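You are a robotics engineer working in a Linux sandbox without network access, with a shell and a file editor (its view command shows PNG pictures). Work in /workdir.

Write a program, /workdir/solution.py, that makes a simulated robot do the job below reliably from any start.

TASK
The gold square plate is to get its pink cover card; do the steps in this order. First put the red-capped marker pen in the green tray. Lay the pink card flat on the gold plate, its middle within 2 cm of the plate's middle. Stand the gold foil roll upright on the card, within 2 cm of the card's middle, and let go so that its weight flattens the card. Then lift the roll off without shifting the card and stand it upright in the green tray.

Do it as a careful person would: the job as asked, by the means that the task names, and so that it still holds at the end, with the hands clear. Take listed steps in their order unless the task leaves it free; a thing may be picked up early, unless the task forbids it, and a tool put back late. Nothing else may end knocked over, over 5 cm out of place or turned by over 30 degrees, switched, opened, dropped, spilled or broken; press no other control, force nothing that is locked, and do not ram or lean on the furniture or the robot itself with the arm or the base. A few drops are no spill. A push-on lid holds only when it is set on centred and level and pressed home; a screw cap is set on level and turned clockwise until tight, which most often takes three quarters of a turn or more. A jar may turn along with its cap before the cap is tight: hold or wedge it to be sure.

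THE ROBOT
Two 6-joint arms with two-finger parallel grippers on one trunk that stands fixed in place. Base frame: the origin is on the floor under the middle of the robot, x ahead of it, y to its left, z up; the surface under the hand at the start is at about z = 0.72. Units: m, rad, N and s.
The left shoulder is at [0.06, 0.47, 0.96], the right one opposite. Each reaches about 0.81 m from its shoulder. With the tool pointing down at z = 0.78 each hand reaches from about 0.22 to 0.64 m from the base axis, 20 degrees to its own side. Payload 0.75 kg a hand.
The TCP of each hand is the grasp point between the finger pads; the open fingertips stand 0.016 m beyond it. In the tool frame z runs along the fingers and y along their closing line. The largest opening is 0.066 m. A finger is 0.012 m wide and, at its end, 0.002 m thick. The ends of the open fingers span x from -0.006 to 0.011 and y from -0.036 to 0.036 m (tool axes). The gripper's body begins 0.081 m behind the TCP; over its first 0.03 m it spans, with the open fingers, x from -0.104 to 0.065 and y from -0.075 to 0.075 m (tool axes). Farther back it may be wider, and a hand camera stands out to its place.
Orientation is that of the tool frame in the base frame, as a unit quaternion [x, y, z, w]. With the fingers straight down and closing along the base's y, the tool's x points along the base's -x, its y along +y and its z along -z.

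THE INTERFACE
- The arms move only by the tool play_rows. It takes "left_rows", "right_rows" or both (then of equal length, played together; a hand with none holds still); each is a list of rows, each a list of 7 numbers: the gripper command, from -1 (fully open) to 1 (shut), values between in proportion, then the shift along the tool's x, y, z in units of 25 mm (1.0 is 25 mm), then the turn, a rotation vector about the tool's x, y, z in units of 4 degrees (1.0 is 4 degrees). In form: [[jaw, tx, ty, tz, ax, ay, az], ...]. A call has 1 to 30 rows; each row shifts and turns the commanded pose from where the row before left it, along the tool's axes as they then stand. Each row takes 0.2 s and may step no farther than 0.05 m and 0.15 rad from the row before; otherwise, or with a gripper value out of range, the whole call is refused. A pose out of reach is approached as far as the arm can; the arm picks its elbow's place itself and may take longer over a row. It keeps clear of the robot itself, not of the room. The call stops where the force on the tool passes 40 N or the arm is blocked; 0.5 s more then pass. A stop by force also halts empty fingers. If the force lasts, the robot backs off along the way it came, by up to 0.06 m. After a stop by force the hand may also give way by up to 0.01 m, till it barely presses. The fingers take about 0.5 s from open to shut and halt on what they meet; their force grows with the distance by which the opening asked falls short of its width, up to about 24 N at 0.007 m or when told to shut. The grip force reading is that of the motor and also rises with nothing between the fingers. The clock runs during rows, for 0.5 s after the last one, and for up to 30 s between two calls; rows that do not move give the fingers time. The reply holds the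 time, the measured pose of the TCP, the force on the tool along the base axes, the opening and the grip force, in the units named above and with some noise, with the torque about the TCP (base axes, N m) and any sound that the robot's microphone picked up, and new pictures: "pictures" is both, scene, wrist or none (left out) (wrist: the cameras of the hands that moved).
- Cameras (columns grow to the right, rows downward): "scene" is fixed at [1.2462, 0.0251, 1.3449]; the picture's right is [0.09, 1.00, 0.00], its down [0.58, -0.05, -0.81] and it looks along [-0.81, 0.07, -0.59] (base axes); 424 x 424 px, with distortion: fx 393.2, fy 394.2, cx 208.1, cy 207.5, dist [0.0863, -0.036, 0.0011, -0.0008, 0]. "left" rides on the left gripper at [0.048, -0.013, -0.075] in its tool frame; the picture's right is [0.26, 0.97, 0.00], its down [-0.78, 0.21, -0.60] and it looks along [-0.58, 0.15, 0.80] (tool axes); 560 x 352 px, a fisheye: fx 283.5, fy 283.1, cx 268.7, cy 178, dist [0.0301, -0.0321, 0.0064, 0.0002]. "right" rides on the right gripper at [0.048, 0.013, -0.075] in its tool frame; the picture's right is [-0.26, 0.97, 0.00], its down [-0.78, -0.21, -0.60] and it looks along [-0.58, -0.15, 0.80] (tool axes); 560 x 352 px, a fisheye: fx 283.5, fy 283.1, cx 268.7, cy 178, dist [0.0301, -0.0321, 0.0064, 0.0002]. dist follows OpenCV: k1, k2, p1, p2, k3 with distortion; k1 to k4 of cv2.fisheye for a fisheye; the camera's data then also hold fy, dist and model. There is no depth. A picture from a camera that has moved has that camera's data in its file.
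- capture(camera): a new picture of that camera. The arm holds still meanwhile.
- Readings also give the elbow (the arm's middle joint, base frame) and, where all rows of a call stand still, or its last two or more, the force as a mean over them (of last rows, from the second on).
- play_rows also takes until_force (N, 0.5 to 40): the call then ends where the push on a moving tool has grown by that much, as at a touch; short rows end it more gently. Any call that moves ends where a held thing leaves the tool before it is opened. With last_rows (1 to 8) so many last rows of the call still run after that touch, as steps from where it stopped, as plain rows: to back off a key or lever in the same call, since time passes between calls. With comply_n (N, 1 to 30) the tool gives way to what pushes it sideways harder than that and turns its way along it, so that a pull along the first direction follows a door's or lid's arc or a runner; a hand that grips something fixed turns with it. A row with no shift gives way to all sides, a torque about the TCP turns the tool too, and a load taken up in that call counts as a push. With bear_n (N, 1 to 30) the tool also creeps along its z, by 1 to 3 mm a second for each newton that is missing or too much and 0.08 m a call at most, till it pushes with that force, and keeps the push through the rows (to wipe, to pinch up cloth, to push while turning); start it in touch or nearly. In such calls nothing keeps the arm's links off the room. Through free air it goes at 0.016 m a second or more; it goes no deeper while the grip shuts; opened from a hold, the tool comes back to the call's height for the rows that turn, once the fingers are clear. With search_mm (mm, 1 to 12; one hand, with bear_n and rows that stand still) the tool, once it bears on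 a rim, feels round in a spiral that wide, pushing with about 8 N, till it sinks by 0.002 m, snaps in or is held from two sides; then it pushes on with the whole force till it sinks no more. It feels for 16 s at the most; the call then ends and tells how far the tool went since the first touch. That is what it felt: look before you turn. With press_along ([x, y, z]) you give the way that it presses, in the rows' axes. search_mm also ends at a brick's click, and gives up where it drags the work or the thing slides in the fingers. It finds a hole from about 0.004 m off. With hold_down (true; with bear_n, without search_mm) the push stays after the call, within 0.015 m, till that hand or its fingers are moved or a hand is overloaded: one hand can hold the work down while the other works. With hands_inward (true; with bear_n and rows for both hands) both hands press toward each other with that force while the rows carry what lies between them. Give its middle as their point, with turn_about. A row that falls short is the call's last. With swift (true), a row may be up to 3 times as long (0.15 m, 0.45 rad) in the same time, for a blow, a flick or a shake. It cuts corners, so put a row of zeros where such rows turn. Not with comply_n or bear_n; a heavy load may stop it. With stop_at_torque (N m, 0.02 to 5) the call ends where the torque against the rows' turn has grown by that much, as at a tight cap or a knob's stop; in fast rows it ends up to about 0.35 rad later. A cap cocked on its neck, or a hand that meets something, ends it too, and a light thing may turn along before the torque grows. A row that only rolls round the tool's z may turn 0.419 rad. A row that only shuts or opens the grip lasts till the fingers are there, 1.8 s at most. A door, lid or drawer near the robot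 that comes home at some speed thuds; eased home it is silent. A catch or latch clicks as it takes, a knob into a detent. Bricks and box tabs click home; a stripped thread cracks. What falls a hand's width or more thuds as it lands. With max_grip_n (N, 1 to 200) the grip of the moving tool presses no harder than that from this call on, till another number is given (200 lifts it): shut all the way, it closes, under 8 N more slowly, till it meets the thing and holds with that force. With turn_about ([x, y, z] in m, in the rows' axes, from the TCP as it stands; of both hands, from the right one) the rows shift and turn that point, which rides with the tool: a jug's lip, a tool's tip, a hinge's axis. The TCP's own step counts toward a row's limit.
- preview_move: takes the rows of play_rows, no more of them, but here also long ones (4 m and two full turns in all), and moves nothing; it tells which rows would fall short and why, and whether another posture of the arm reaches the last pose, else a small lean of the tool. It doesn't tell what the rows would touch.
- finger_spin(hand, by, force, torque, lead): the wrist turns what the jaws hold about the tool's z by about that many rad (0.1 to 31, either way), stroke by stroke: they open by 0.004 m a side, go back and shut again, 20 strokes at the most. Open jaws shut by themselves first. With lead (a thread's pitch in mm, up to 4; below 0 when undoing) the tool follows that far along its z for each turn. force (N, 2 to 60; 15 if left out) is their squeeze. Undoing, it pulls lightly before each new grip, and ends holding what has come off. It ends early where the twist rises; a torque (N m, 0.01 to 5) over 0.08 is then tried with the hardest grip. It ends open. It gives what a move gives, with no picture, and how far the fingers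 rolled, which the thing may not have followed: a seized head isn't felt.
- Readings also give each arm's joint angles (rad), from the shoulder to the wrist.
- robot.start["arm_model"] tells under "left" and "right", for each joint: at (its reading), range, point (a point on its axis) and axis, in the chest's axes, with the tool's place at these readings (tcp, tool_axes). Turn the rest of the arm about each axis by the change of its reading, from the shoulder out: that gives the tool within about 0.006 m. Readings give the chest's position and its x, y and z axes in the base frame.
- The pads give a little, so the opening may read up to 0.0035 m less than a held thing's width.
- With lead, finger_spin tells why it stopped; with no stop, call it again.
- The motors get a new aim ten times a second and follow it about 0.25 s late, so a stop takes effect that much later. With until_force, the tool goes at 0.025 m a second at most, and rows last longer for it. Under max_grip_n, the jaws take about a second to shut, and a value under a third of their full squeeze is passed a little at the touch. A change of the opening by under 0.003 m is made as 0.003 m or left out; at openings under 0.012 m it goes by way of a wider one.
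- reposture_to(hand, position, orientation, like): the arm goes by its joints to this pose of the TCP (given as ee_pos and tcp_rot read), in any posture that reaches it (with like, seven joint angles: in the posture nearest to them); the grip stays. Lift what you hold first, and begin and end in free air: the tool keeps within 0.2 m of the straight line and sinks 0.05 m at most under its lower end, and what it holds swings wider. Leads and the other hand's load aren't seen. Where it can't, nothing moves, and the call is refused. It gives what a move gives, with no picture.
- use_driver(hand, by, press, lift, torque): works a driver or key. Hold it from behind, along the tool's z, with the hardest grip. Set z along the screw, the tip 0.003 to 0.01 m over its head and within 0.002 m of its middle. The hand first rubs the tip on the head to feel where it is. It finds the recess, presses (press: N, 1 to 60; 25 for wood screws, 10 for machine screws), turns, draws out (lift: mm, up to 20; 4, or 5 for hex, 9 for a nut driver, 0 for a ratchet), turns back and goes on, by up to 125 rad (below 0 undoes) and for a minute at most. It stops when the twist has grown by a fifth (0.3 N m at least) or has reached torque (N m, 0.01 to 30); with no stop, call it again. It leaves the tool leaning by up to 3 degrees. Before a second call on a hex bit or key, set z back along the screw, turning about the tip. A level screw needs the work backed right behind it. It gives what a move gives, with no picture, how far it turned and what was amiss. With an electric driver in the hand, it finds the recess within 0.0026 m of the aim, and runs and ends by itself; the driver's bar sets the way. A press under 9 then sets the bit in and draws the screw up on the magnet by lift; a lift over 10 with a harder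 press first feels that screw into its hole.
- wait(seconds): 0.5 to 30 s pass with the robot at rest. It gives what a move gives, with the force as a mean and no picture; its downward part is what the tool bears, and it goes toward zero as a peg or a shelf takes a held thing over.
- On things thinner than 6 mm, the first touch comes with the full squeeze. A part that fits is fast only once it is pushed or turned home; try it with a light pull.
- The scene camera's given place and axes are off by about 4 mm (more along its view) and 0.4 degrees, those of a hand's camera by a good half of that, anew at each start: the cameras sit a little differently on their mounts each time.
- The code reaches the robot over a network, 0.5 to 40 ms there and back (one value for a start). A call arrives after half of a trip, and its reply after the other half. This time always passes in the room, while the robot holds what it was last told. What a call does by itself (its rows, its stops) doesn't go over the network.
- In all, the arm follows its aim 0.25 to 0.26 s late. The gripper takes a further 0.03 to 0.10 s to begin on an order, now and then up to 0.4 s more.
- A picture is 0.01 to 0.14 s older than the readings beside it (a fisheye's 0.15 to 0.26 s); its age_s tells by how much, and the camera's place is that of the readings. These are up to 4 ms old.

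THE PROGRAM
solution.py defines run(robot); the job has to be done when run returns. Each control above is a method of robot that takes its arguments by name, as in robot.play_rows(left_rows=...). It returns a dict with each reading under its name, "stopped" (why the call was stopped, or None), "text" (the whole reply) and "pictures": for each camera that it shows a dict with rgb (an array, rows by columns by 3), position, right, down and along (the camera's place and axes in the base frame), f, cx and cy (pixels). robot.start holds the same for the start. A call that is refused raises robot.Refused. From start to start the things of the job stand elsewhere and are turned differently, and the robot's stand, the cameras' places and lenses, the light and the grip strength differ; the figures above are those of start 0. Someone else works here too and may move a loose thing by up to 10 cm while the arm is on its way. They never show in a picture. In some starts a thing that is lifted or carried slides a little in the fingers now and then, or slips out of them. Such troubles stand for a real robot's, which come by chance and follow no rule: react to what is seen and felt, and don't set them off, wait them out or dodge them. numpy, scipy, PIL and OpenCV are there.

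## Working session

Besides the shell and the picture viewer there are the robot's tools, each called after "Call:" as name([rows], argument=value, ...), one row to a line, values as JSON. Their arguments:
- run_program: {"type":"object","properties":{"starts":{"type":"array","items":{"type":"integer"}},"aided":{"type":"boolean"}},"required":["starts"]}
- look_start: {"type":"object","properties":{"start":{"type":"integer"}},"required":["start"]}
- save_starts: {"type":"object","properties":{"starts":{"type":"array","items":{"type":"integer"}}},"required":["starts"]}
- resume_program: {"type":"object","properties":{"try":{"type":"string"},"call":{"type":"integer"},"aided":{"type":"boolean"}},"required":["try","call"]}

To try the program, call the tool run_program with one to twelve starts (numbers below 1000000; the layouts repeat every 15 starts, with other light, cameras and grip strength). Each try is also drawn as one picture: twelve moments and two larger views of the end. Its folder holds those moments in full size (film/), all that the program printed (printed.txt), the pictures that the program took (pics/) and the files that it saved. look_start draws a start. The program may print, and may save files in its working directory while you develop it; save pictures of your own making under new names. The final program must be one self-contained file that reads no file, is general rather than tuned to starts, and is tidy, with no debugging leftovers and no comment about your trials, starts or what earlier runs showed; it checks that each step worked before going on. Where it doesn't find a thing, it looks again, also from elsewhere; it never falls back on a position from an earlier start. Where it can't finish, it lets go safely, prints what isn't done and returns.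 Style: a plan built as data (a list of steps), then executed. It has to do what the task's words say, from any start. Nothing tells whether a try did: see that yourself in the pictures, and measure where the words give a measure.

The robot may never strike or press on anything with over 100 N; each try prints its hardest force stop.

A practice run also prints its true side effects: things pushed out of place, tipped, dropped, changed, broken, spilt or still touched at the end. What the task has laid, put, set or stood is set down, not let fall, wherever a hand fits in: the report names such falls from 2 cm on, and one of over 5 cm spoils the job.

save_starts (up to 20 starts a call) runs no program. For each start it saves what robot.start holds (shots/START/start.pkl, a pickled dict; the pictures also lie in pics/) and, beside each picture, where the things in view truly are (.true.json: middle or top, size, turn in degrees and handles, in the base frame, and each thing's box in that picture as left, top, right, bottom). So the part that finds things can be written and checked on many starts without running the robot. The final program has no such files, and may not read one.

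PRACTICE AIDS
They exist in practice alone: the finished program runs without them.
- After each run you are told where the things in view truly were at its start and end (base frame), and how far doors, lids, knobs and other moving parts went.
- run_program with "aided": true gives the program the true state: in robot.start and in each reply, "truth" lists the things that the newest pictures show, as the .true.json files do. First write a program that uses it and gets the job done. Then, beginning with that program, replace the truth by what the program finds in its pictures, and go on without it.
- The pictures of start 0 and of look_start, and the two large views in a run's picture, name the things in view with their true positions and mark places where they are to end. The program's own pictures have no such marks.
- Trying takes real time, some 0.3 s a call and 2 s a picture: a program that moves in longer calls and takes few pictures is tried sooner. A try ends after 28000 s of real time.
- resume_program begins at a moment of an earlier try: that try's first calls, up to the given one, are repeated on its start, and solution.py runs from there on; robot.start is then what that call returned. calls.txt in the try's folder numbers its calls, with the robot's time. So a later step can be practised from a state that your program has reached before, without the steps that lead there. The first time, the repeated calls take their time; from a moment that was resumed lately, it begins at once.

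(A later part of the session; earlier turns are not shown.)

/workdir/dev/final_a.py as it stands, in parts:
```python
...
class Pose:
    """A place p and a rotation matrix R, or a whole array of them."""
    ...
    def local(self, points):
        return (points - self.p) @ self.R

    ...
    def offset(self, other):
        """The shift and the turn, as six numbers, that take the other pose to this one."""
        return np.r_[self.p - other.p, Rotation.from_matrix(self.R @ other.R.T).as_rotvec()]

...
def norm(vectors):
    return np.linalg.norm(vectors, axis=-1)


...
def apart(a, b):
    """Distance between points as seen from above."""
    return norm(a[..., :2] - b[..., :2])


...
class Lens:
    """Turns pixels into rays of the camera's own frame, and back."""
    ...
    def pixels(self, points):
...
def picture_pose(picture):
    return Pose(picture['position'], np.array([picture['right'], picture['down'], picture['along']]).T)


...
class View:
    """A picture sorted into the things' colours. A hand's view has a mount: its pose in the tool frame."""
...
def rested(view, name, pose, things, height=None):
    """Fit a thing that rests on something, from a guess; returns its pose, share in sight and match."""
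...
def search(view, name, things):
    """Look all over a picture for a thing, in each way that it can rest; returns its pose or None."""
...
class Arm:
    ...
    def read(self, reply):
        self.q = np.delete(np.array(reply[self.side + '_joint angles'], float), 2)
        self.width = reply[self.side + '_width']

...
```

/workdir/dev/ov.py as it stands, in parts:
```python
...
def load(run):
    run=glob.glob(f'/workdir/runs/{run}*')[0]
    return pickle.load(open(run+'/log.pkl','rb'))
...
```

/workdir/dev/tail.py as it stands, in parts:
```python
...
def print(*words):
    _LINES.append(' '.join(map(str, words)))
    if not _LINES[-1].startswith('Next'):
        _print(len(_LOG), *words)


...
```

Call:
run_program(starts=[400,401,402,403,404,405,406,407,408,409,410,411], aided=false)

```text
start 400: the program ran to its end; ended at 242 s after 165 calls; force stops 0; side effects: none; picture: runs/043_start400/film.png
truly, at the start (base frame, m): marker pen middle [0.405, -0.099, 0.729], turned 60.0 degrees; tray middle [0.643, -0.22, 0.737], turned -1.0 degrees; lot card middle [0.735, 0.286, 0.804], turned 166.0 degrees; blanking plate middle [0.526, 0.122, 0.724], turned -126.0 degrees; foil roll middle [0.735, 0.286, 0.761], turned 166.0 degrees
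truly, at the end (base frame, m): marker pen middle [0.627, -0.237, 0.733], turned 164.0 degrees; tray middle [0.643, -0.22, 0.737], turned -1.0 degrees; lot card middle [0.527, 0.118, 0.73], turned 138.0 degrees; blanking plate middle [0.526, 0.122, 0.724], turned -126.0 degrees; foil roll middle [0.607, -0.184, 0.765], turned 83.0 degrees
Next: put the marker pen in the tray
the pen is no longer where it was
Next: put the marker pen in the tray
Next: lay the card on the plate
Next: stand the roll on the card
Next: stand the roll in the tray
Next: stand the roll in the tray
The job is done.

start 401: the program ran to its end; ended at 304 s after 206 calls; force stops 0; side effects: none; picture: runs/043_start401/film.png
truly, at the start (base frame, m): marker pen middle [0.36, 0.281, 0.729], turned 81.0 degrees; tray middle [0.449, -0.201, 0.737], turned 6.0 degrees; lot card middle [0.647, 0.26, 0.804], turned -62.0 degrees; blanking plate middle [0.536, 0.241, 0.724], turned 91.0 degrees; foil roll middle [0.647, 0.26, 0.761], turned -62.0 degrees
truly, at the end (base frame, m): marker pen middle [0.485, -0.198, 0.733], turned -38.0 degrees; tray middle [0.449, -0.201, 0.737], turned 6.0 degrees; lot card middle [0.536, 0.241, 0.73], turned -69.0 degrees; blanking plate middle [0.536, 0.241, 0.724], turned 91.0 degrees; foil roll middle [0.415, -0.224, 0.765], turned -173.0 degrees
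Next: put the marker pen in the tray
Next: put the marker pen in the tray
Next: lay the card on the plate
Next: stand the roll on the card
Next: stand the roll in the tray
Next: stand the roll in the tray
The job is done.

start 402: the program ran to its end; ended at 194 s after 137 calls; force stops 0; side effects: none; picture: runs/043_start402/film.png
truly, at the start (base frame, m): marker pen middle [0.258, 0.036, 0.729], turned 125.0 degrees; tray middle [0.59, 0.027, 0.737], turned 90.0 degrees; lot card middle [0.328, 0.281, 0.804], turned 59.0 degrees; blanking plate middle [0.347, 0.103, 0.724], turned 84.0 degrees; foil roll middle [0.328, 0.281, 0.761], turned 59.0 degrees; dusty plate middle [0.536, 0.313, 0.724], turned -135.0 degrees
truly, at the end (base frame, m): marker pen middle [0.576, 0.045, 0.733], turned -106.0 degrees; tray middle [0.59, 0.027, 0.737], turned 90.0 degrees; lot card middle [0.348, 0.102, 0.73], turned 47.0 degrees; blanking plate middle [0.347, 0.103, 0.724], turned 84.0 degrees; foil roll middle [0.632, -0.041, 0.765], turned 16.0 degrees; dusty plate middle [0.536, 0.313, 0.724], turned -135.0 degrees
Next: put the marker pen in the tray
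Next: lay the card on the plate
Next: stand the roll on the card
Next: stand the roll in the tray
The job is done.

start 403: the program ran to its end; ended at 295 s after 194 calls; force stops 0; side effects: none; picture: runs/043_start403/film.png
truly, at the start (base frame, m): marker pen middle [0.452, 0.122, 0.729], turned -59.0 degrees; tray middle [0.538, -0.172, 0.737], turned 9.0 degrees; lot card middle [0.699, 0.213, 0.804], turned 156.0 degrees; blanking plate middle [0.605, 0.073, 0.724], turned -29.0 degrees; foil roll middle [0.699, 0.213, 0.761], turned 156.0 degrees
truly, at the end (base frame, m): marker pen middle [0.553, -0.152, 0.733], turned -6.0 degrees; tray middle [0.537, -0.172, 0.737], turned 9.0 degrees; lot card middle [0.603, 0.072, 0.73], turned 116.0 degrees; blanking plate middle [0.605, 0.073, 0.724], turned -29.0 degrees; foil roll middle [0.488, -0.198, 0.765], turned 115.0 degrees
Next: put the marker pen in the tray
Next: put the marker pen in the tray
Next: lay the card on the plate
Next: stand the roll on the card
Next: stand the roll in the tray
Next: stand the roll in the tray
The job is done.

start 404: the program ran to its end; ended at 180 s after 125 calls; force stops 0; side effects: none; picture: runs/043_start404/film.png
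truly, at the start (base frame, m): marker pen middle [0.24, 0.511, 0.729], turned 132.0 degrees; tray middle [0.639, 0.467, 0.737], turned -7.0 degrees; lot card middle [0.28, 0.765, 0.804], turned -31.0 degrees; blanking plate middle [0.351, 0.536, 0.724], turned 67.0 degrees; foil roll middle [0.28, 0.765, 0.761], turned -31.0 degrees
truly, at the end (base frame, m): marker pen middle [0.605, 0.468, 0.733], turned 38.0 degrees; tray middle [0.638, 0.467, 0.737], turned -8.0 degrees; lot card middle [0.351, 0.535, 0.73], turned -104.0 degrees; blanking plate middle [0.351, 0.536, 0.724], turned 67.0 degrees; foil roll middle [0.689, 0.442, 0.765], turned -162.0 degrees; dusty plate middle [0.486, 0.698, 0.724], turned -135.0 degrees
Next: put the marker pen in the tray
Next: lay the card on the plate
Next: stand the roll on the card
Next: stand the roll in the tray
The job is done.

start 405: the program ran to its end; ended at 254 s after 164 calls; force stops 0; side effects: none; picture: runs/043_start405/film.png
truly, at the start (base frame, m): marker pen middle [0.412, 0.123, 0.729], turned -124.0 degrees; tray middle [0.675, -0.142, 0.737], turned 137.0 degrees; lot card middle [0.684, 0.324, 0.804], turned -85.0 degrees; blanking plate middle [0.612, 0.085, 0.724], turned 34.0 degrees; foil roll middle [0.684, 0.324, 0.761], turned -85.0 degrees
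truly, at the end (base frame, m): marker pen middle [0.649, -0.116, 0.733], turned -163.0 degrees; tray middle [0.673, -0.143, 0.737], turned 137.0 degrees; lot card middle [0.608, 0.085, 0.73], turned -80.0 degrees; blanking plate middle [0.612, 0.085, 0.724], turned 34.0 degrees; foil roll middle [0.684, -0.179, 0.765], turned -153.0 degrees
Next: put the marker pen in the tray
Next: lay the card on the plate
Next: stand the roll on the card
Next: stand the roll in the tray
Next: stand the roll in the tray
The job is done.

start 406: the program ran to its end; ended at 200 s after 132 calls; force stops 0; side effects: none; picture: runs/043_start406/film.png
truly, at the start (base frame, m): marker pen middle [0.362, 0.117, 0.729], turned -68.0 degrees; tray middle [0.471, -0.122, 0.737], turned -7.0 degrees; lot card middle [0.638, 0.27, 0.804], turned 158.0 degrees; blanking plate middle [0.488, 0.234, 0.724], turned -63.0 degrees; foil roll middle [0.638, 0.27, 0.761], turned 158.0 degrees
truly, at the end (base frame, m): marker pen middle [0.488, -0.103, 0.733], turned -22.0 degrees; tray middle [0.471, -0.122, 0.737], turned -7.0 degrees; lot card middle [0.491, 0.233, 0.73], turned 133.0 degrees; blanking plate middle [0.488, 0.234, 0.724], turned -63.0 degrees; foil roll middle [0.397, -0.132, 0.765], turned -126.0 degrees
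Next: put the marker pen in the tray
Next: lay the card on the plate
Next: stand the roll on the card
Next: stand the roll in the tray
The job is done.

start 407: the program ran to its end; ended at 235 s after 159 calls; force stops 0; side effects: none; picture: runs/043_start407/film.png
truly, at the start (base frame, m): marker pen middle [0.404, -0.026, 0.729], turned 108.0 degrees; tray middle [0.615, -0.218, 0.737], turned 94.0 degrees; lot card middle [0.369, 0.222, 0.804], turned 66.0 degrees; blanking plate middle [0.581, 0.085, 0.724], turned 60.0 degrees; foil roll middle [0.369, 0.222, 0.761], turned 66.0 degrees
truly, at the end (base frame, m): marker pen middle [0.597, -0.222, 0.733], turned 79.0 degrees; tray middle [0.614, -0.218, 0.737], turned 94.0 degrees; lot card middle [0.583, 0.084, 0.73], turned 96.0 degrees; blanking plate middle [0.581, 0.085, 0.724], turned 60.0 degrees; foil roll middle [0.64, -0.272, 0.765], turned 97.0 degrees
Next: put the marker pen in the tray
Next: lay the card on the plate
Next: stand the roll on the card
the roll is no longer where it was
Next: stand the roll on the card
Next: stand the roll in the tray
Next: stand the roll in the tray
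The job is done.

start 408: the program ran to its end; ended at 222 s after 156 calls; force stops 0; side effects: none; picture: runs/043_start408/film.png
truly, at the start (base frame, m): marker pen middle [0.432, 0.061, 0.729], turned -77.0 degrees; tray middle [0.618, -0.148, 0.737], turned -70.0 degrees; lot card middle [0.652, 0.302, 0.804], turned -34.0 degrees; blanking plate middle [0.58, 0.181, 0.724], turned 118.0 degrees; foil roll middle [0.652, 0.302, 0.761], turned -34.0 degrees
truly, at the end (base frame, m): marker pen middle [0.633, -0.183, 0.733], turned -115.0 degrees; tray middle [0.62, -0.149, 0.737], turned -70.0 degrees; lot card middle [0.58, 0.176, 0.73], turned -49.0 degrees; blanking plate middle [0.58, 0.181, 0.724], turned 118.0 degrees; foil roll middle [0.582, -0.108, 0.765], turned -93.0 degrees
Next: put the marker pen in the tray
Next: lay the card on the plate
Next: stand the roll on the card
Next: stand the roll in the tray
Next: stand the roll in the tray
The job is done.

start 409: the program ran to its end; ended at 249 s after 158 calls; force stops 0; side effects: none; picture: runs/043_start409/film.png
truly, at the start (base frame, m): marker pen middle [0.552, 0.132, 0.729], turned 28.0 degrees; tray middle [0.451, -0.213, 0.737], turned -1.0 degrees; lot card middle [0.728, 0.325, 0.804], turned -121.0 degrees; blanking plate middle [0.545, -0.017, 0.724], turned 89.0 degrees; foil roll middle [0.728, 0.325, 0.761], turned -121.0 degrees
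truly, at the end (base frame, m): marker pen middle [0.469, -0.192, 0.733], turned 164.0 degrees; tray middle [0.451, -0.213, 0.737], turned -1.0 degrees; lot card middle [0.547, -0.014, 0.73], turned -164.0 degrees; blanking plate middle [0.545, -0.017, 0.724], turned 89.0 degrees; foil roll middle [0.399, -0.235, 0.765], turned -104.0 degrees
Next: put the marker pen in the tray
Next: put the marker pen in the tray
Next: lay the card on the plate
Next: stand the roll on the card
Next: stand the roll in the tray
The job is done.

start 410: the program ran to its end; ended at 263 s after 184 calls; force stops 0; side effects: none; picture: runs/043_start410/film.png
truly, at the start (base frame, m): marker pen middle [0.506, 0.268, 0.729], turned -133.0 degrees; tray middle [0.601, -0.199, 0.737], turned -35.0 degrees; lot card middle [0.596, 0.418, 0.804], turned 143.0 degrees; blanking plate middle [0.491, 0.129, 0.724], turned 31.0 degrees; foil roll middle [0.596, 0.418, 0.761], turned 143.0 degrees
truly, at the end (base frame, m): marker pen middle [0.614, -0.219, 0.733], turned -168.0 degrees; tray middle [0.6, -0.199, 0.737], turned -35.0 degrees; lot card middle [0.49, 0.126, 0.73], turned 114.0 degrees; blanking plate middle [0.491, 0.129, 0.724], turned 31.0 degrees; foil roll middle [0.567, -0.153, 0.765], turned 68.0 degrees
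Next: put the marker pen in the tray
Next: put the marker pen in the tray
Next: lay the card on the plate
Next: stand the roll on the card
Next: stand the roll in the tray
Next: stand the roll in the tray
The job is done.

start 411: the program ran to its end; ended at 230 s after 148 calls; force stops 1, the hardest at 40 N; side effects: none; picture: runs/043_start411/film.png
truly, at the start (base frame, m): marker pen middle [0.408, -0.048, 0.729], turned -113.0 degrees; tray middle [0.518, -0.307, 0.737], turned -97.0 degrees; lot card middle [0.67, 0.182, 0.804], turned -66.0 degrees; blanking plate middle [0.531, 0.067, 0.724], turned -131.0 degrees; foil roll middle [0.67, 0.182, 0.761], turned -66.0 degrees
truly, at the end (base frame, m): marker pen middle [0.502, -0.283, 0.733], turned -112.0 degrees; tray middle [0.516, -0.306, 0.737], turned -97.0 degrees; lot card middle [0.529, 0.065, 0.73], turned -76.0 degrees; blanking plate middle [0.531, 0.067, 0.724], turned -131.0 degrees; foil roll middle [0.53, -0.364, 0.765], turned -174.0 degrees
Next: put the marker pen in the tray
Next: lay the card on the plate
Next: stand the roll on the card
the roll is no longer where it was
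Next: stand the roll on the card
Next: stand the roll in the tray
the right arm stopped: stopped in row 4 (right hand): the force on the tool passed its limit at 40 N (the readings are from after the stop); the commanded pose is now the measured one
The job is done.
```

```bash
cd /workdir && ls runs/043_start411 runs/043_start411/pics | head -100; tail -32 runs/043_start411/calls.txt | cut -c1-260; cat dev/mid.py
```

```text
runs/043_start411:
calls.txt
film
film.png
pics
printed.txt
solution.py

runs/043_start411/pics:
000_left.json
000_left.png
000_right.json
000_right.png
000_scene.json
000_scene.png
004_scene.json
004_scene.png
005_scene.json
005_scene.png
008_scene.json
008_scene.png
009_right.json
009_right.png
010_scene.json
010_scene.png
011_right.json
011_right.png
013_scene.json
013_scene.png
014_right.json
014_right.png
017_scene.json
017_scene.png
018_right.json
018_right.png
025_scene.json
025_scene.png
026_right.json
026_right.png
029_scene.json
029_scene.png
030_right.json
030_right.png
037_scene.json
037_scene.png
038_right.json
038_right.png
042_scene.json
042_scene.png
049_scene.json
049_scene.png
050_left.json
050_left.png
053_scene.json
053_scene.png
054_left.json
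054_left.png
056_scene.json
056_scene.png
057_left.json
057_left.png
060_scene.json
060_scene.png
061_left.json
061_left.png
065_scene.json
065_scene.png
066_left.json
066_left.png
068_scene.json
068_scene.png
069_left.json
069_left.png
075_scene.json
075_scene.png
076_left.json
076_left.png
083_scene.json
083_scene.png
086_scene.json
086_scene.png
087_left.json
087_left.png
091_scene.json
091_scene.png
093_scene.json
093_scene.png
094_left.json
094_left.png
095_scene.json
095_scene.png
096_left.json
096_left.png
101_scene.json
101_scene.png
102_left.json
102_left.png
107_scene.json
107_scene.png
108_left.json
117 174.7 s capture
118 174.7 s capture
119 175.1 s capture
120 175.2 s capture
121 177.5 s play_rows
122 177.6 s capture
123 177.6 s capture
124 180.1 s play_rows
125 180.8 s play_rows
126 180.8 s capture
127 180.9 s capture
128 183.0 s play_rows
129 184.6 s play_rows
130 184.6 s capture
131 184.7 s capture
132 187.1 s play_rows
133 187.8 s reposture_to
134 194.5 s play_rows
135 200.2 s play_rows
136 200.3 s capture
137 200.4 s capture
138 203.2 s play_rows
139 204.0 s play_rows
140 205.9 s play_rows
141 207.5 s play_rows
142 210.4 s play_rows
143 210.4 s capture
144 210.6 s capture
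145 217.7 s play_rows
146 224.3 s play_rows
147 230.4 s play_rows
148 230.4 s capture
"""mid.py runs/...: the scene picture at the stock-taking at which the roll stood on the card, cropped, with the measured offset."""
exec(open('/workdir/dev/ov.py').read().split("if __name__")[0])
tiles=[]
for run in sys.argv[1:]:
    run=os.path.basename(run); D=load(run); L=D['log']; best=None
    for i,l in enumerate(L,1):
        if 'model' in l and l['kw']['camera']=='scene' and len(l['model']['things'])==5:
            t={n:Pose(*p) for n,p in l['model']['things'].items()}
            if t['card'].p[2]<0.75 and apart(t['roll'].p,t['card'].p)<0.04: best=(i,t,l['reply']['pictures']['scene'])
    if not best: print(run,'none'); continue
    i,t,pic=best; last={n:Pose(*p) for n,p in [l for l in L if 'model' in l][-1]['model']['things'].items()}
    print(run,i,'roll-card %.1f card-plate %.1f card shift after %.1f'%(1e3*apart(t['roll'].p,t['card'].p),1e3*apart(t['plate'].p,t['card'].p),1e3*apart(last['card'].p,t['card'].p)))
    u,v=Lens(pic).pixels(picture_pose(pic).local(t['card'].p[None]+[0,0,0.02]))[0].astype(int)
    im=np.pad((255*(pic['rgb']/255)**0.7).astype(np.uint8),((50,50),(50,50),(0,0)))[v:v+100,u:u+100]
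    im=cv2.resize(im,None,fx=3,fy=3,interpolation=cv2.INTER_CUBIC); cv2.putText(im,run[4:],(5,20),0,0.6,(255,255,0),2); tiles.append(im)
sheet(tiles,'/workdir/pics/mid.png',4)
```

View /workdir/runs/043_start411/film.png

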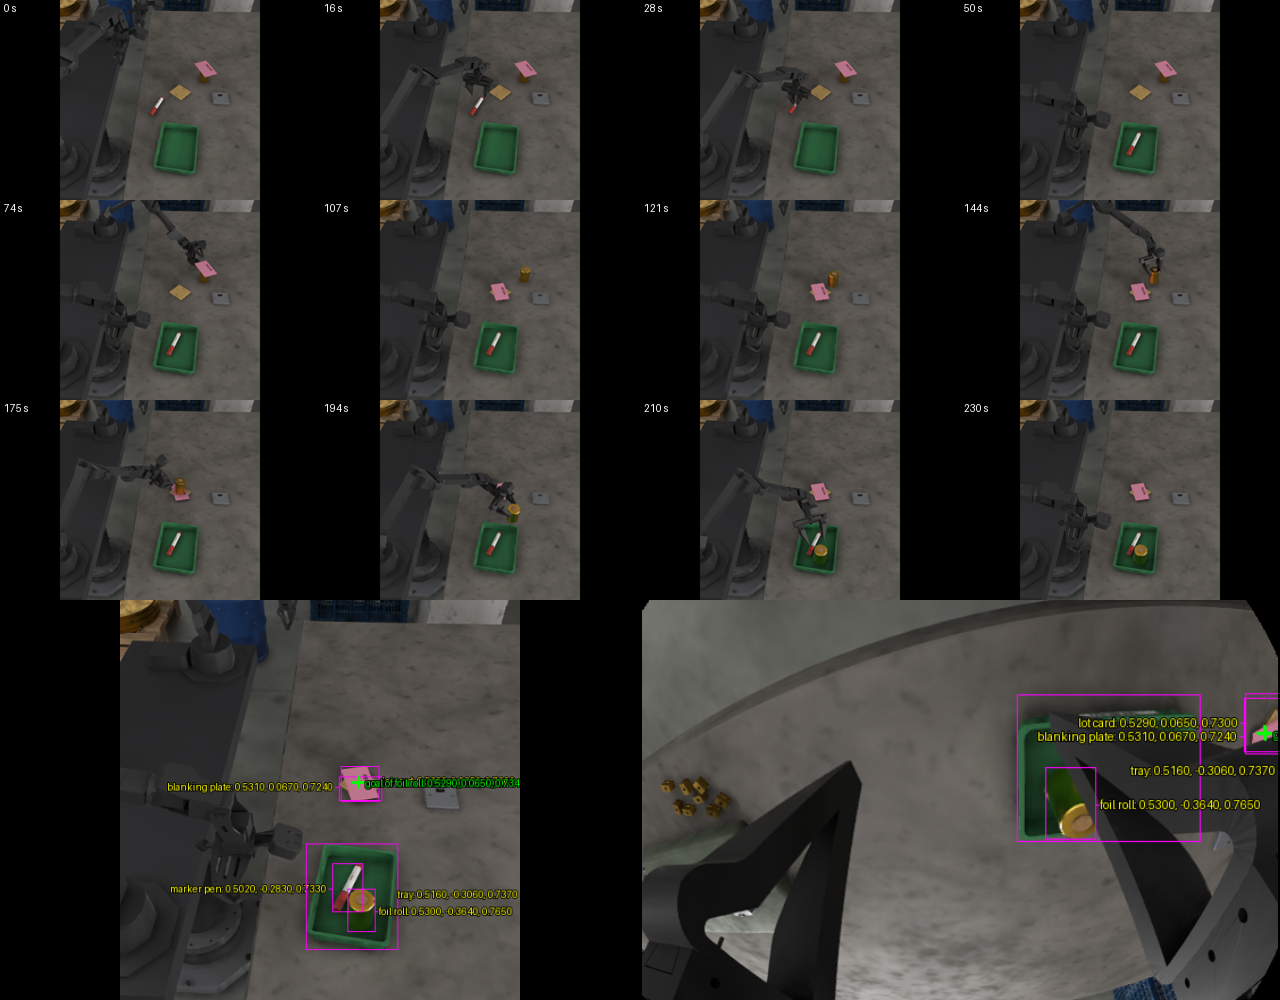

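```bash
cd /workdir && cat runs/043_start411/pics/004_scene.json; echo; cat > dev/mid2.py <<'E'
"""mid2.py runs/...: from the saved pictures, the stock-taking at which the roll stood on the card."""
import sys, os, glob, json
sys.path.insert(0,'/workdir')
exec(open('/workdir/dev/final_a.py').read())
from PIL import Image
def pic(p):
    d=json.load(open(p[:-4]+'.json')); d['rgb']=np.array(Image.open(p).convert('RGB')); return d
tiles=[]
for run in sys.argv[1:]:
    sc=sorted(glob.glob(run+'/pics/*_scene.png')); alone=[]
    for p in sc:
        n=int(os.path.basename(p)[:3])
        if n and not glob.glob(run+'/pics/%03d_[lr]*.png'%(n+1)): alone.append(p)
    P=pic(alone[-1]); v=View(P,picture_pose(P),[])
    def card_in(v,guess):
        return rested(v,'card',guess,{},0.729)[0]
    last=card_in(v,search(v,'card',{'roll':Pose([5,5,0.76])}))
    best=None
    for p in alone[:-1]:
        P=pic(p); v=View(P,picture_pose(P),[])
        roll,share,match=rested(v,'roll',Pose(last.p),{'card':last},0.731)
        card,cs,cm=rested(v,'card',last,{'roll':roll},0.729)
        if match>0.6 and cm>0.6 and apart(roll.p,last.p)<0.03: best=(p,P,roll,card)
    if not best: print(run,'none'); continue
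    p,P,roll,card=best
    print(os.path.basename(run),os.path.basename(p),'roll-card %.1f mm, card shift after %.1f mm %.1f deg'%(1e3*apart(roll.p,card.p),1e3*apart(card.p,last.p),np.degrees(norm(card.offset(last)[3:]))))
    u,w=Lens(P).pixels(picture_pose(P).local(card.p[None]+[0,0,0.02]))[0].astype(int)
    im=np.pad((255*(P['rgb']/255)**0.7).astype(np.uint8),((50,50),(50,50),(0,0)))[w:w+100,u:u+100]
    im=cv2.resize(im,None,fx=3,fy=3,interpolation=cv2.INTER_CUBIC); cv2.putText(im,os.path.basename(run)[4:],(5,20),0,0.6,(255,255,0),2); tiles.append(im)
while len(tiles)%4: tiles.append(tiles[0]*0)
Image.fromarray(np.vstack([np.hstack(tiles[i:i+4]) for i in range(0,len(tiles),4)])).save('/workdir/pics/mid2.png')
E
python3 dev/mid2.py runs/043_*
```

```text
{"position": [0.4751, -1.0038, 1.7706], "right": [0.9983, 0.058, 0.0], "down": [0.0415, -0.7151, -0.6978], "along": [-0.0405, 0.6966, -0.7163], "f": 566.5, "cx": 208.1, "cy": 207.5, "fy": 567.9, "dist": [0.0863, -0.036, 0.0011, -0.0008, 0], "model": "radial", "age_s": 0.061}
043_start400 127_scene.png roll-card 5.2 mm, card shift after 1.0 mm 0.2 deg
043_start401 156_scene.png roll-card 1.9 mm, card shift after 1.1 mm 0.1 deg
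043_start402 109_scene.png roll-card 1.1 mm, card shift after 0.7 mm 0.4 deg
043_start403 146_scene.png roll-card 4.1 mm, card shift after 0.3 mm 0.0 deg
043_start404 106_scene.png roll-card 2.3 mm, card shift after 0.3 mm 0.1 deg
043_start405 120_scene.png roll-card 2.5 mm, card shift after 0.1 mm 0.1 deg
043_start406 118_scene.png roll-card 4.1 mm, card shift after 0.3 mm 0.1 deg
043_start407 117_scene.png roll-card 6.8 mm, card shift after 0.5 mm 0.2 deg
043_start408 107_scene.png roll-card 6.1 mm, card shift after 0.8 mm 0.1 deg
043_start409 147_scene.png roll-card 4.6 mm, card shift after 0.2 mm 0.1 deg
043_start410 143_scene.png roll-card 3.0 mm, card shift after 0.6 mm 0.1 deg
043_start411 128_scene.png roll-card 0.9 mm, card shift after 0.8 mm 0.2 deg
```

View /workdir/pics/mid2.png

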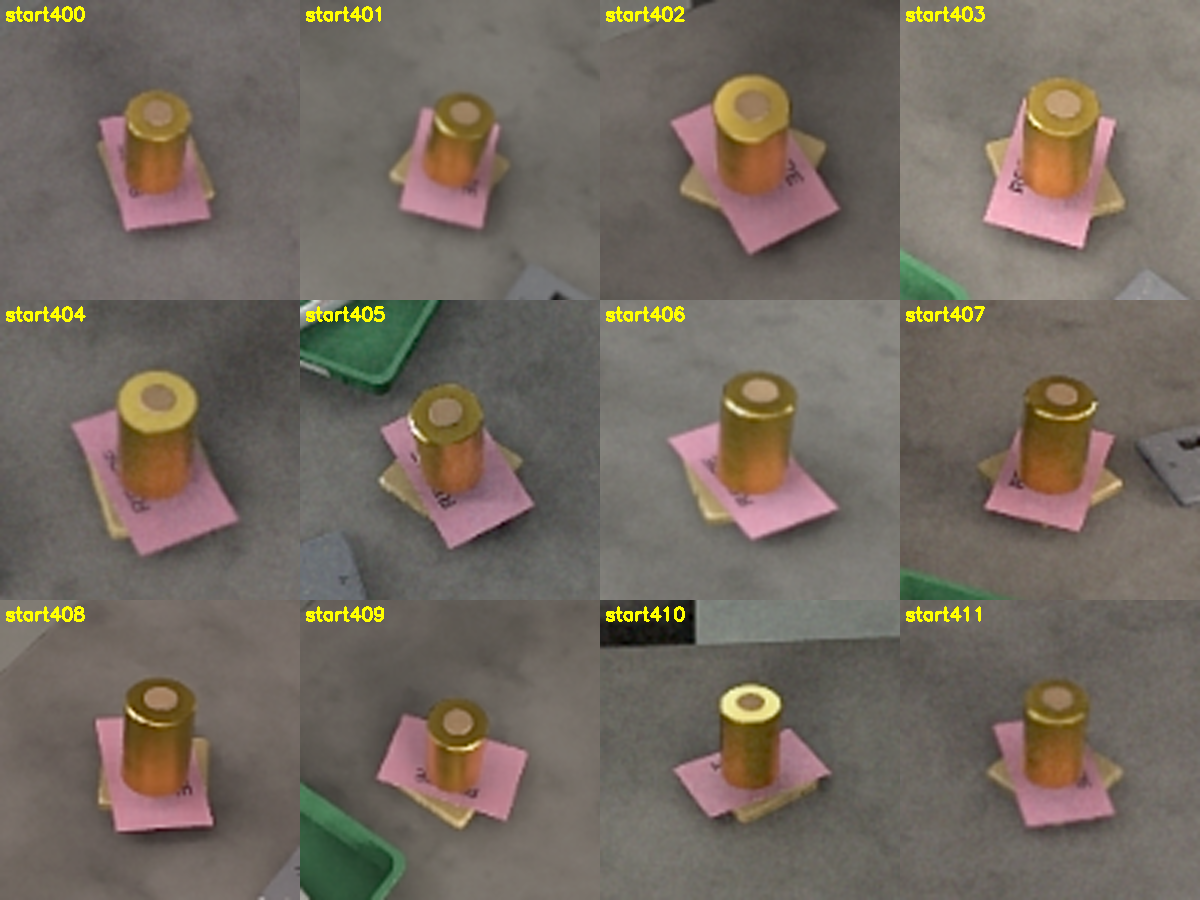

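```bash
cd /workdir && ls runs/043_start411/pics/*.png | tail -22 | xargs -n1 basename | tr '\n' ' '; python3 - <<'E'
import glob,numpy as np,cv2
fs=sorted(glob.glob('/workdir/runs/043_start411/pics/*.png'))[-9:-1]
t=[]
for f in fs:
    im=cv2.imread(f); im=(255*(im/255)**0.7).astype(np.uint8); im=cv2.resize(im,(400,400 if 'scene' in f else 252)); cv2.putText(im,f[-14:],(5,20),0,0.6,(0,255,255),2); t.append(im)
cv2.imwrite('/workdir/pics/stop411.png',np.hstack([np.vstack(t[i:i+2]) for i in range(0,8,2)]))
E
```

```text
115_scene.png 116_left.png 118_scene.png 119_left.png 125_scene.png 126_left.png 128_scene.png 132_scene.png 133_right.png 134_scene.png 135_right.png 137_scene.png 138_right.png 141_scene.png 142_right.png 145_scene.png 146_right.png 152_scene.png 153_right.png 159_scene.png 160_right.png 165_scene.png 
```

View /workdir/pics/stop411.png

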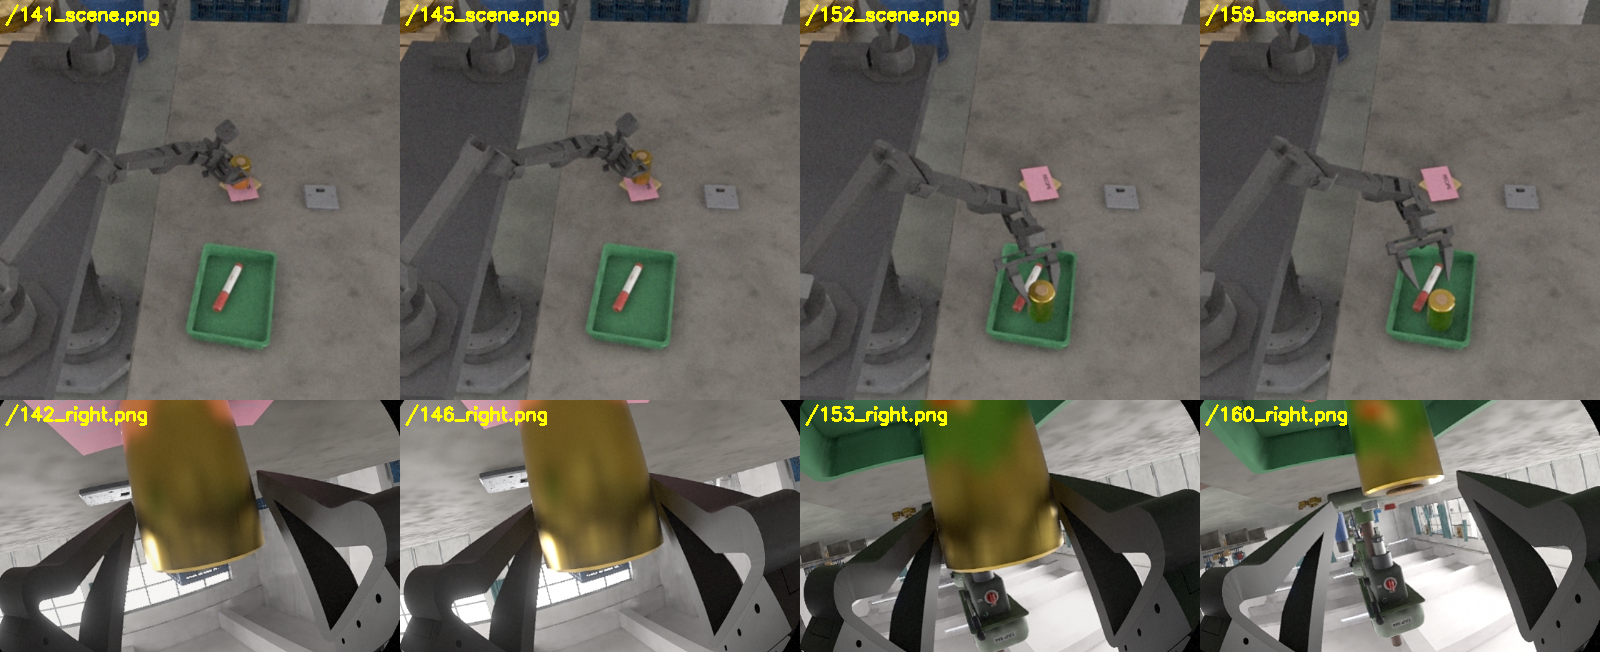

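Call:
run_program(starts=[412,413,414,415,416,417,418,419,420,421,422,423], aided=false)

```text
start 412: the program ran to its end; ended at 302 s after 198 calls; force stops 0; side effects: none; picture: runs/044_start412/film.png
truly, at the start (base frame, m): marker pen middle [0.46, 0.219, 0.729], turned 154.0 degrees; tray middle [0.633, -0.127, 0.737], turned -114.0 degrees; lot card middle [0.612, 0.315, 0.804], turned -41.0 degrees; blanking plate middle [0.633, 0.093, 0.724], turned 28.0 degrees; foil roll middle [0.612, 0.315, 0.761], turned -41.0 degrees
truly, at the end (base frame, m): marker pen middle [0.628, -0.144, 0.732], turned 36.0 degrees; tray middle [0.632, -0.126, 0.737], turned -114.0 degrees; lot card middle [0.635, 0.094, 0.73], turned -9.0 degrees; blanking plate middle [0.633, 0.093, 0.724], turned 28.0 degrees; foil roll middle [0.639, -0.207, 0.765], turned -123.0 degrees
Next: put the marker pen in the tray
Next: put the marker pen in the tray
Next: lay the card on the plate
Next: stand the roll on the card
Next: stand the roll in the tray
Next: stand the roll in the tray
The job is done.

start 413: the program ran to its end; ended at 229 s after 154 calls; force stops 0; side effects: none; picture: runs/044_start413/film.png
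truly, at the start (base frame, m): marker pen middle [0.412, 0.31, 0.729], turned 142.0 degrees; tray middle [0.55, -0.078, 0.737], turned -157.0 degrees; lot card middle [0.638, 0.343, 0.804], turned -120.0 degrees; blanking plate middle [0.465, 0.168, 0.724], turned -171.0 degrees; foil roll middle [0.638, 0.343, 0.761], turned -120.0 degrees
truly, at the end (base frame, m): marker pen middle [0.542, -0.103, 0.733], turned 10.0 degrees; tray middle [0.549, -0.079, 0.737], turned -157.0 degrees; lot card middle [0.467, 0.168, 0.73], turned -126.0 degrees; blanking plate middle [0.465, 0.168, 0.724], turned -171.0 degrees; foil roll middle [0.486, -0.064, 0.765], turned 148.0 degrees
Next: put the marker pen in the tray
Next: put the marker pen in the tray
Next: lay the card on the plate
Next: stand the roll on the card
Next: stand the roll in the tray
The job is done.

start 414: the program ran to its end; ended at 206 s after 135 calls; force stops 0; side effects: none; picture: runs/044_start414/film.png
truly, at the start (base frame, m): marker pen middle [0.302, 0.219, 0.729], turned -74.0 degrees; tray middle [0.57, -0.027, 0.737], turned 129.0 degrees; lot card middle [0.598, 0.38, 0.804], turned 18.0 degrees; blanking plate middle [0.493, 0.397, 0.724], turned -22.0 degrees; foil roll middle [0.598, 0.38, 0.761], turned 18.0 degrees
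truly, at the end (base frame, m): marker pen middle [0.563, 0.014, 0.733], turned 160.0 degrees; tray middle [0.57, -0.027, 0.737], turned 129.0 degrees; lot card middle [0.493, 0.398, 0.73], turned 47.0 degrees; blanking plate middle [0.493, 0.397, 0.724], turned -23.0 degrees; foil roll middle [0.517, -0.023, 0.765], turned -104.0 degrees
Next: put the marker pen in the tray
Next: lay the card on the plate
Next: stand the roll on the card
Next: stand the roll in the tray
The job is done.

start 415: the program ran to its end; ended at 227 s after 150 calls; force stops 0; side effects: none; picture: runs/044_start415/film.png
truly, at the start (base frame, m): marker pen middle [0.405, -0.099, 0.729], turned 60.0 degrees; tray middle [0.643, -0.22, 0.737], turned -1.0 degrees; lot card middle [0.735, 0.286, 0.804], turned 166.0 degrees; blanking plate middle [0.526, 0.122, 0.724], turned -126.0 degrees; foil roll middle [0.735, 0.286, 0.761], turned 166.0 degrees
truly, at the end (base frame, m): marker pen middle [0.612, -0.221, 0.733], turned 45.0 degrees; tray middle [0.643, -0.22, 0.737], turned -1.0 degrees; lot card middle [0.525, 0.119, 0.73], turned 140.0 degrees; blanking plate middle [0.526, 0.122, 0.724], turned -126.0 degrees; foil roll middle [0.682, -0.239, 0.765], turned 112.0 degrees
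Next: put the marker pen in the tray
Next: lay the card on the plate
Next: stand the roll on the card
Next: stand the roll in the tray
Next: stand the roll in the tray
The job is done.

start 416: the program ran to its end; ended at 403 s after 250 calls; force stops 0; side effects: none; picture: runs/044_start416/film.png
truly, at the start (base frame, m): marker pen middle [0.36, 0.281, 0.729], turned 80.0 degrees; tray middle [0.449, -0.201, 0.737], turned 6.0 degrees; lot card middle [0.647, 0.26, 0.804], turned -63.0 degrees; blanking plate middle [0.536, 0.241, 0.724], turned 91.0 degrees; foil roll middle [0.647, 0.26, 0.761], turned -63.0 degrees
truly, at the end (base frame, m): marker pen middle [0.487, -0.196, 0.733], turned -38.0 degrees; tray middle [0.449, -0.201, 0.737], turned 6.0 degrees; lot card middle [0.535, 0.238, 0.73], turned -73.0 degrees; blanking plate middle [0.536, 0.241, 0.724], turned 91.0 degrees; foil roll middle [0.414, -0.223, 0.765], turned 92.0 degrees
Next: put the marker pen in the tray
Next: put the marker pen in the tray
Next: lay the card on the plate
Next: stand the roll on the card
Next: stand the roll in the tray
Next: stand the roll in the tray
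the right arm stopped: stopped in row 17 (right hand): the held thing left the tool; the commanded pose is now the measured one
Next: stand the roll in the tray
Next: stand the roll in the tray
The job is done.

start 417: the program ran to its end; ended at 209 s after 138 calls; force stops 0; side effects: none; picture: runs/044_start417/film.png
truly, at the start (base frame, m): marker pen middle [0.258, 0.036, 0.729], turned 125.0 degrees; tray middle [0.59, 0.027, 0.737], turned 90.0 degrees; lot card middle [0.328, 0.281, 0.804], turned 59.0 degrees; blanking plate middle [0.347, 0.103, 0.724], turned 84.0 degrees; foil roll middle [0.328, 0.281, 0.761], turned 59.0 degrees; dusty plate middle [0.536, 0.313, 0.724], turned -135.0 degrees
truly, at the end (base frame, m): marker pen middle [0.572, 0.046, 0.733], turned -107.0 degrees; tray middle [0.588, 0.028, 0.737], turned 90.0 degrees; lot card middle [0.349, 0.103, 0.73], turned 47.0 degrees; blanking plate middle [0.347, 0.103, 0.724], turned 84.0 degrees; foil roll middle [0.607, -0.026, 0.765], turned 37.0 degrees; dusty plate middle [0.536, 0.313, 0.724], turned -135.0 degrees
Next: put the marker pen in the tray
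Next: lay the card on the plate
Next: stand the roll on the card
the roll is no longer where it was
Next: stand the roll on the card
Next: stand the roll in the tray
The job is done.

start 418: the program ran to its end; ended at 317 s after 214 calls; force stops 0; side effects: none; picture: runs/044_start418/film.png
truly, at the start (base frame, m): marker pen middle [0.452, 0.122, 0.729], turned -59.0 degrees; tray middle [0.538, -0.172, 0.737], turned 9.0 degrees; lot card middle [0.699, 0.213, 0.804], turned 156.0 degrees; blanking plate middle [0.605, 0.073, 0.724], turned -29.0 degrees; foil roll middle [0.699, 0.213, 0.761], turned 156.0 degrees
truly, at the end (base frame, m): marker pen middle [0.536, -0.15, 0.733], turned -171.0 degrees; tray middle [0.538, -0.172, 0.737], turned 9.0 degrees; lot card middle [0.604, 0.072, 0.73], turned 116.0 degrees; blanking plate middle [0.605, 0.073, 0.724], turned -29.0 degrees; foil roll middle [0.579, -0.205, 0.765], turned 94.0 degrees
Next: put the marker pen in the tray
the pen is no longer where it was
Next: put the marker pen in the tray
Next: put the marker pen in the tray
Next: lay the card on the plate
Next: stand the roll on the card
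Next: stand the roll in the tray
Next: stand the roll in the tray
The job is done.

start 419: the program ran to its end; ended at 183 s after 125 calls; force stops 0; side effects: none; picture: runs/044_start419/film.png
truly, at the start (base frame, m): marker pen middle [0.24, 0.511, 0.729], turned 132.0 degrees; tray middle [0.639, 0.467, 0.737], turned -7.0 degrees; lot card middle [0.28, 0.765, 0.804], turned -31.0 degrees; blanking plate middle [0.351, 0.536, 0.724], turned 67.0 degrees; foil roll middle [0.28, 0.765, 0.761], turned -31.0 degrees
truly, at the end (base frame, m): marker pen middle [0.603, 0.471, 0.733], turned -52.0 degrees; tray middle [0.637, 0.468, 0.737], turned -7.0 degrees; lot card middle [0.346, 0.537, 0.73], turned -59.0 degrees; blanking plate middle [0.351, 0.536, 0.724], turned 67.0 degrees; foil roll middle [0.678, 0.481, 0.765], turned -146.0 degrees; dusty plate middle [0.486, 0.698, 0.724], turned -135.0 degrees
Next: put the marker pen in the tray
Next: lay the card on the plate
Next: stand the roll on the card
Next: stand the roll in the tray
The job is done.

start 420: the program ran to its end; ended at 272 s after 183 calls; force stops 0; side effects: none; picture: runs/044_start420/film.png
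truly, at the start (base frame, m): marker pen middle [0.412, 0.123, 0.729], turned -124.0 degrees; tray middle [0.675, -0.142, 0.737], turned 137.0 degrees; lot card middle [0.684, 0.324, 0.804], turned -85.0 degrees; blanking plate middle [0.612, 0.085, 0.724], turned 34.0 degrees; foil roll middle [0.684, 0.324, 0.761], turned -85.0 degrees
truly, at the end (base frame, m): marker pen middle [0.649, -0.117, 0.733], turned -178.0 degrees; tray middle [0.673, -0.143, 0.737], turned 137.0 degrees; lot card middle [0.61, 0.082, 0.73], turned -79.0 degrees; blanking plate middle [0.612, 0.085, 0.724], turned 34.0 degrees; foil roll middle [0.689, -0.181, 0.765], turned 163.0 degrees
Next: put the marker pen in the tray
Next: lay the card on the plate
Next: stand the roll on the card
Next: stand the roll in the tray
Next: stand the roll in the tray
The job is done.

start 421: the program ran to its end; ended at 199 s after 130 calls; force stops 0; side effects: none; picture: runs/044_start421/film.png
truly, at the start (base frame, m): marker pen middle [0.362, 0.117, 0.729], turned -68.0 degrees; tray middle [0.471, -0.122, 0.737], turned -7.0 degrees; lot card middle [0.638, 0.27, 0.804], turned 158.0 degrees; blanking plate middle [0.488, 0.234, 0.724], turned -63.0 degrees; foil roll middle [0.638, 0.27, 0.761], turned 158.0 degrees; dusty plate middle [0.674, 0.15, 0.724], turned -180.0 degrees
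truly, at the end (base frame, m): marker pen middle [0.456, -0.102, 0.733], turned -22.0 degrees; tray middle [0.471, -0.122, 0.737], turned -7.0 degrees; lot card middle [0.49, 0.232, 0.73], turned 132.0 degrees; blanking plate middle [0.488, 0.234, 0.724], turned -63.0 degrees; foil roll middle [0.395, -0.131, 0.765], turned -131.0 degrees
Next: put the marker pen in the tray
Next: lay the card on the plate
Next: stand the roll on the card
Next: stand the roll in the tray
The job is done.

start 422: the program ran to its end; ended at 214 s after 152 calls; force stops 0; side effects: none; picture: runs/044_start422/film.png
truly, at the start (base frame, m): marker pen middle [0.404, -0.026, 0.729], turned 108.0 degrees; tray middle [0.615, -0.218, 0.737], turned 94.0 degrees; lot card middle [0.369, 0.222, 0.804], turned 66.0 degrees; blanking plate middle [0.581, 0.085, 0.724], turned 60.0 degrees; foil roll middle [0.369, 0.222, 0.761], turned 66.0 degrees
truly, at the end (base frame, m): marker pen middle [0.595, -0.219, 0.733], turned 78.0 degrees; tray middle [0.615, -0.218, 0.737], turned 94.0 degrees; lot card middle [0.581, 0.079, 0.73], turned 97.0 degrees; blanking plate middle [0.581, 0.085, 0.724], turned 60.0 degrees; foil roll middle [0.636, -0.271, 0.765], turned 87.0 degrees
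Next: put the marker pen in the tray
Next: lay the card on the plate
Next: stand the roll on the card
Next: stand the roll in the tray
Next: stand the roll in the tray
The job is done.

start 423: the program ran to its end; ended at 216 s after 155 calls; force stops 0; side effects: none; picture: runs/044_start423/film.png
truly, at the start (base frame, m): marker pen middle [0.432, 0.061, 0.729], turned -77.0 degrees; tray middle [0.618, -0.148, 0.737], turned -70.0 degrees; lot card middle [0.652, 0.302, 0.804], turned -34.0 degrees; blanking plate middle [0.58, 0.181, 0.724], turned 118.0 degrees; foil roll middle [0.652, 0.302, 0.761], turned -34.0 degrees
truly, at the end (base frame, m): marker pen middle [0.632, -0.18, 0.733], turned -115.0 degrees; tray middle [0.618, -0.148, 0.737], turned -70.0 degrees; lot card middle [0.582, 0.179, 0.73], turned -41.0 degrees; blanking plate middle [0.58, 0.181, 0.724], turned 118.0 degrees; foil roll middle [0.585, -0.104, 0.765], turned -83.0 degrees
Next: put the marker pen in the tray
Next: lay the card on the plate
Next: stand the roll on the card
Next: stand the roll in the tray
Next: stand the roll in the tray
The job is done.
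```

```bash
cd /workdir && python3 dev/mid2.py runs/044_* && python3 - <<'E'
import glob,numpy as np,cv2
fs=sorted(glob.glob('/workdir/runs/044_start416/pics/*scene.png'))[-24:]
t=[]
for f in fs:
    im=cv2.imread(f); im=(255*(im/255)**0.7).astype(np.uint8); im=cv2.resize(im,(300,300)); cv2.putText(im,f[-13:-10],(5,20),0,0.6,(0,255,255),2); t.append(im)
cv2.imwrite('/workdir/pics/slip416.png',np.vstack([np.hstack(t[i:i+6]) for i in range(0,24,6)]))
E
```

```text
044_start412 144_scene.png roll-card 1.9 mm, card shift after 0.5 mm 0.5 deg
044_start413 137_scene.png roll-card 2.2 mm, card shift after 0.5 mm 0.3 deg
044_start414 118_scene.png roll-card 4.2 mm, card shift after 0.8 mm 0.3 deg
044_start415 108_scene.png roll-card 2.5 mm, card shift after 0.9 mm 0.3 deg
044_start416 147_scene.png roll-card 3.9 mm, card shift after 0.5 mm 0.4 deg
044_start417 117_scene.png roll-card 1.4 mm, card shift after 0.1 mm 0.1 deg
044_start418 168_scene.png roll-card 8.6 mm, card shift after 0.6 mm 0.1 deg
044_start419 105_scene.png roll-card 2.2 mm, card shift after 0.4 mm 0.3 deg
044_start420 126_scene.png roll-card 0.4 mm, card shift after 0.5 mm 0.2 deg
044_start421 112_scene.png roll-card 2.1 mm, card shift after 0.9 mm 0.0 deg
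044_start422 109_scene.png roll-card 1.5 mm, card shift after 0.4 mm 0.1 deg
044_start423 115_scene.png roll-card 2.8 mm, card shift after 0.7 mm 0.4 deg
```

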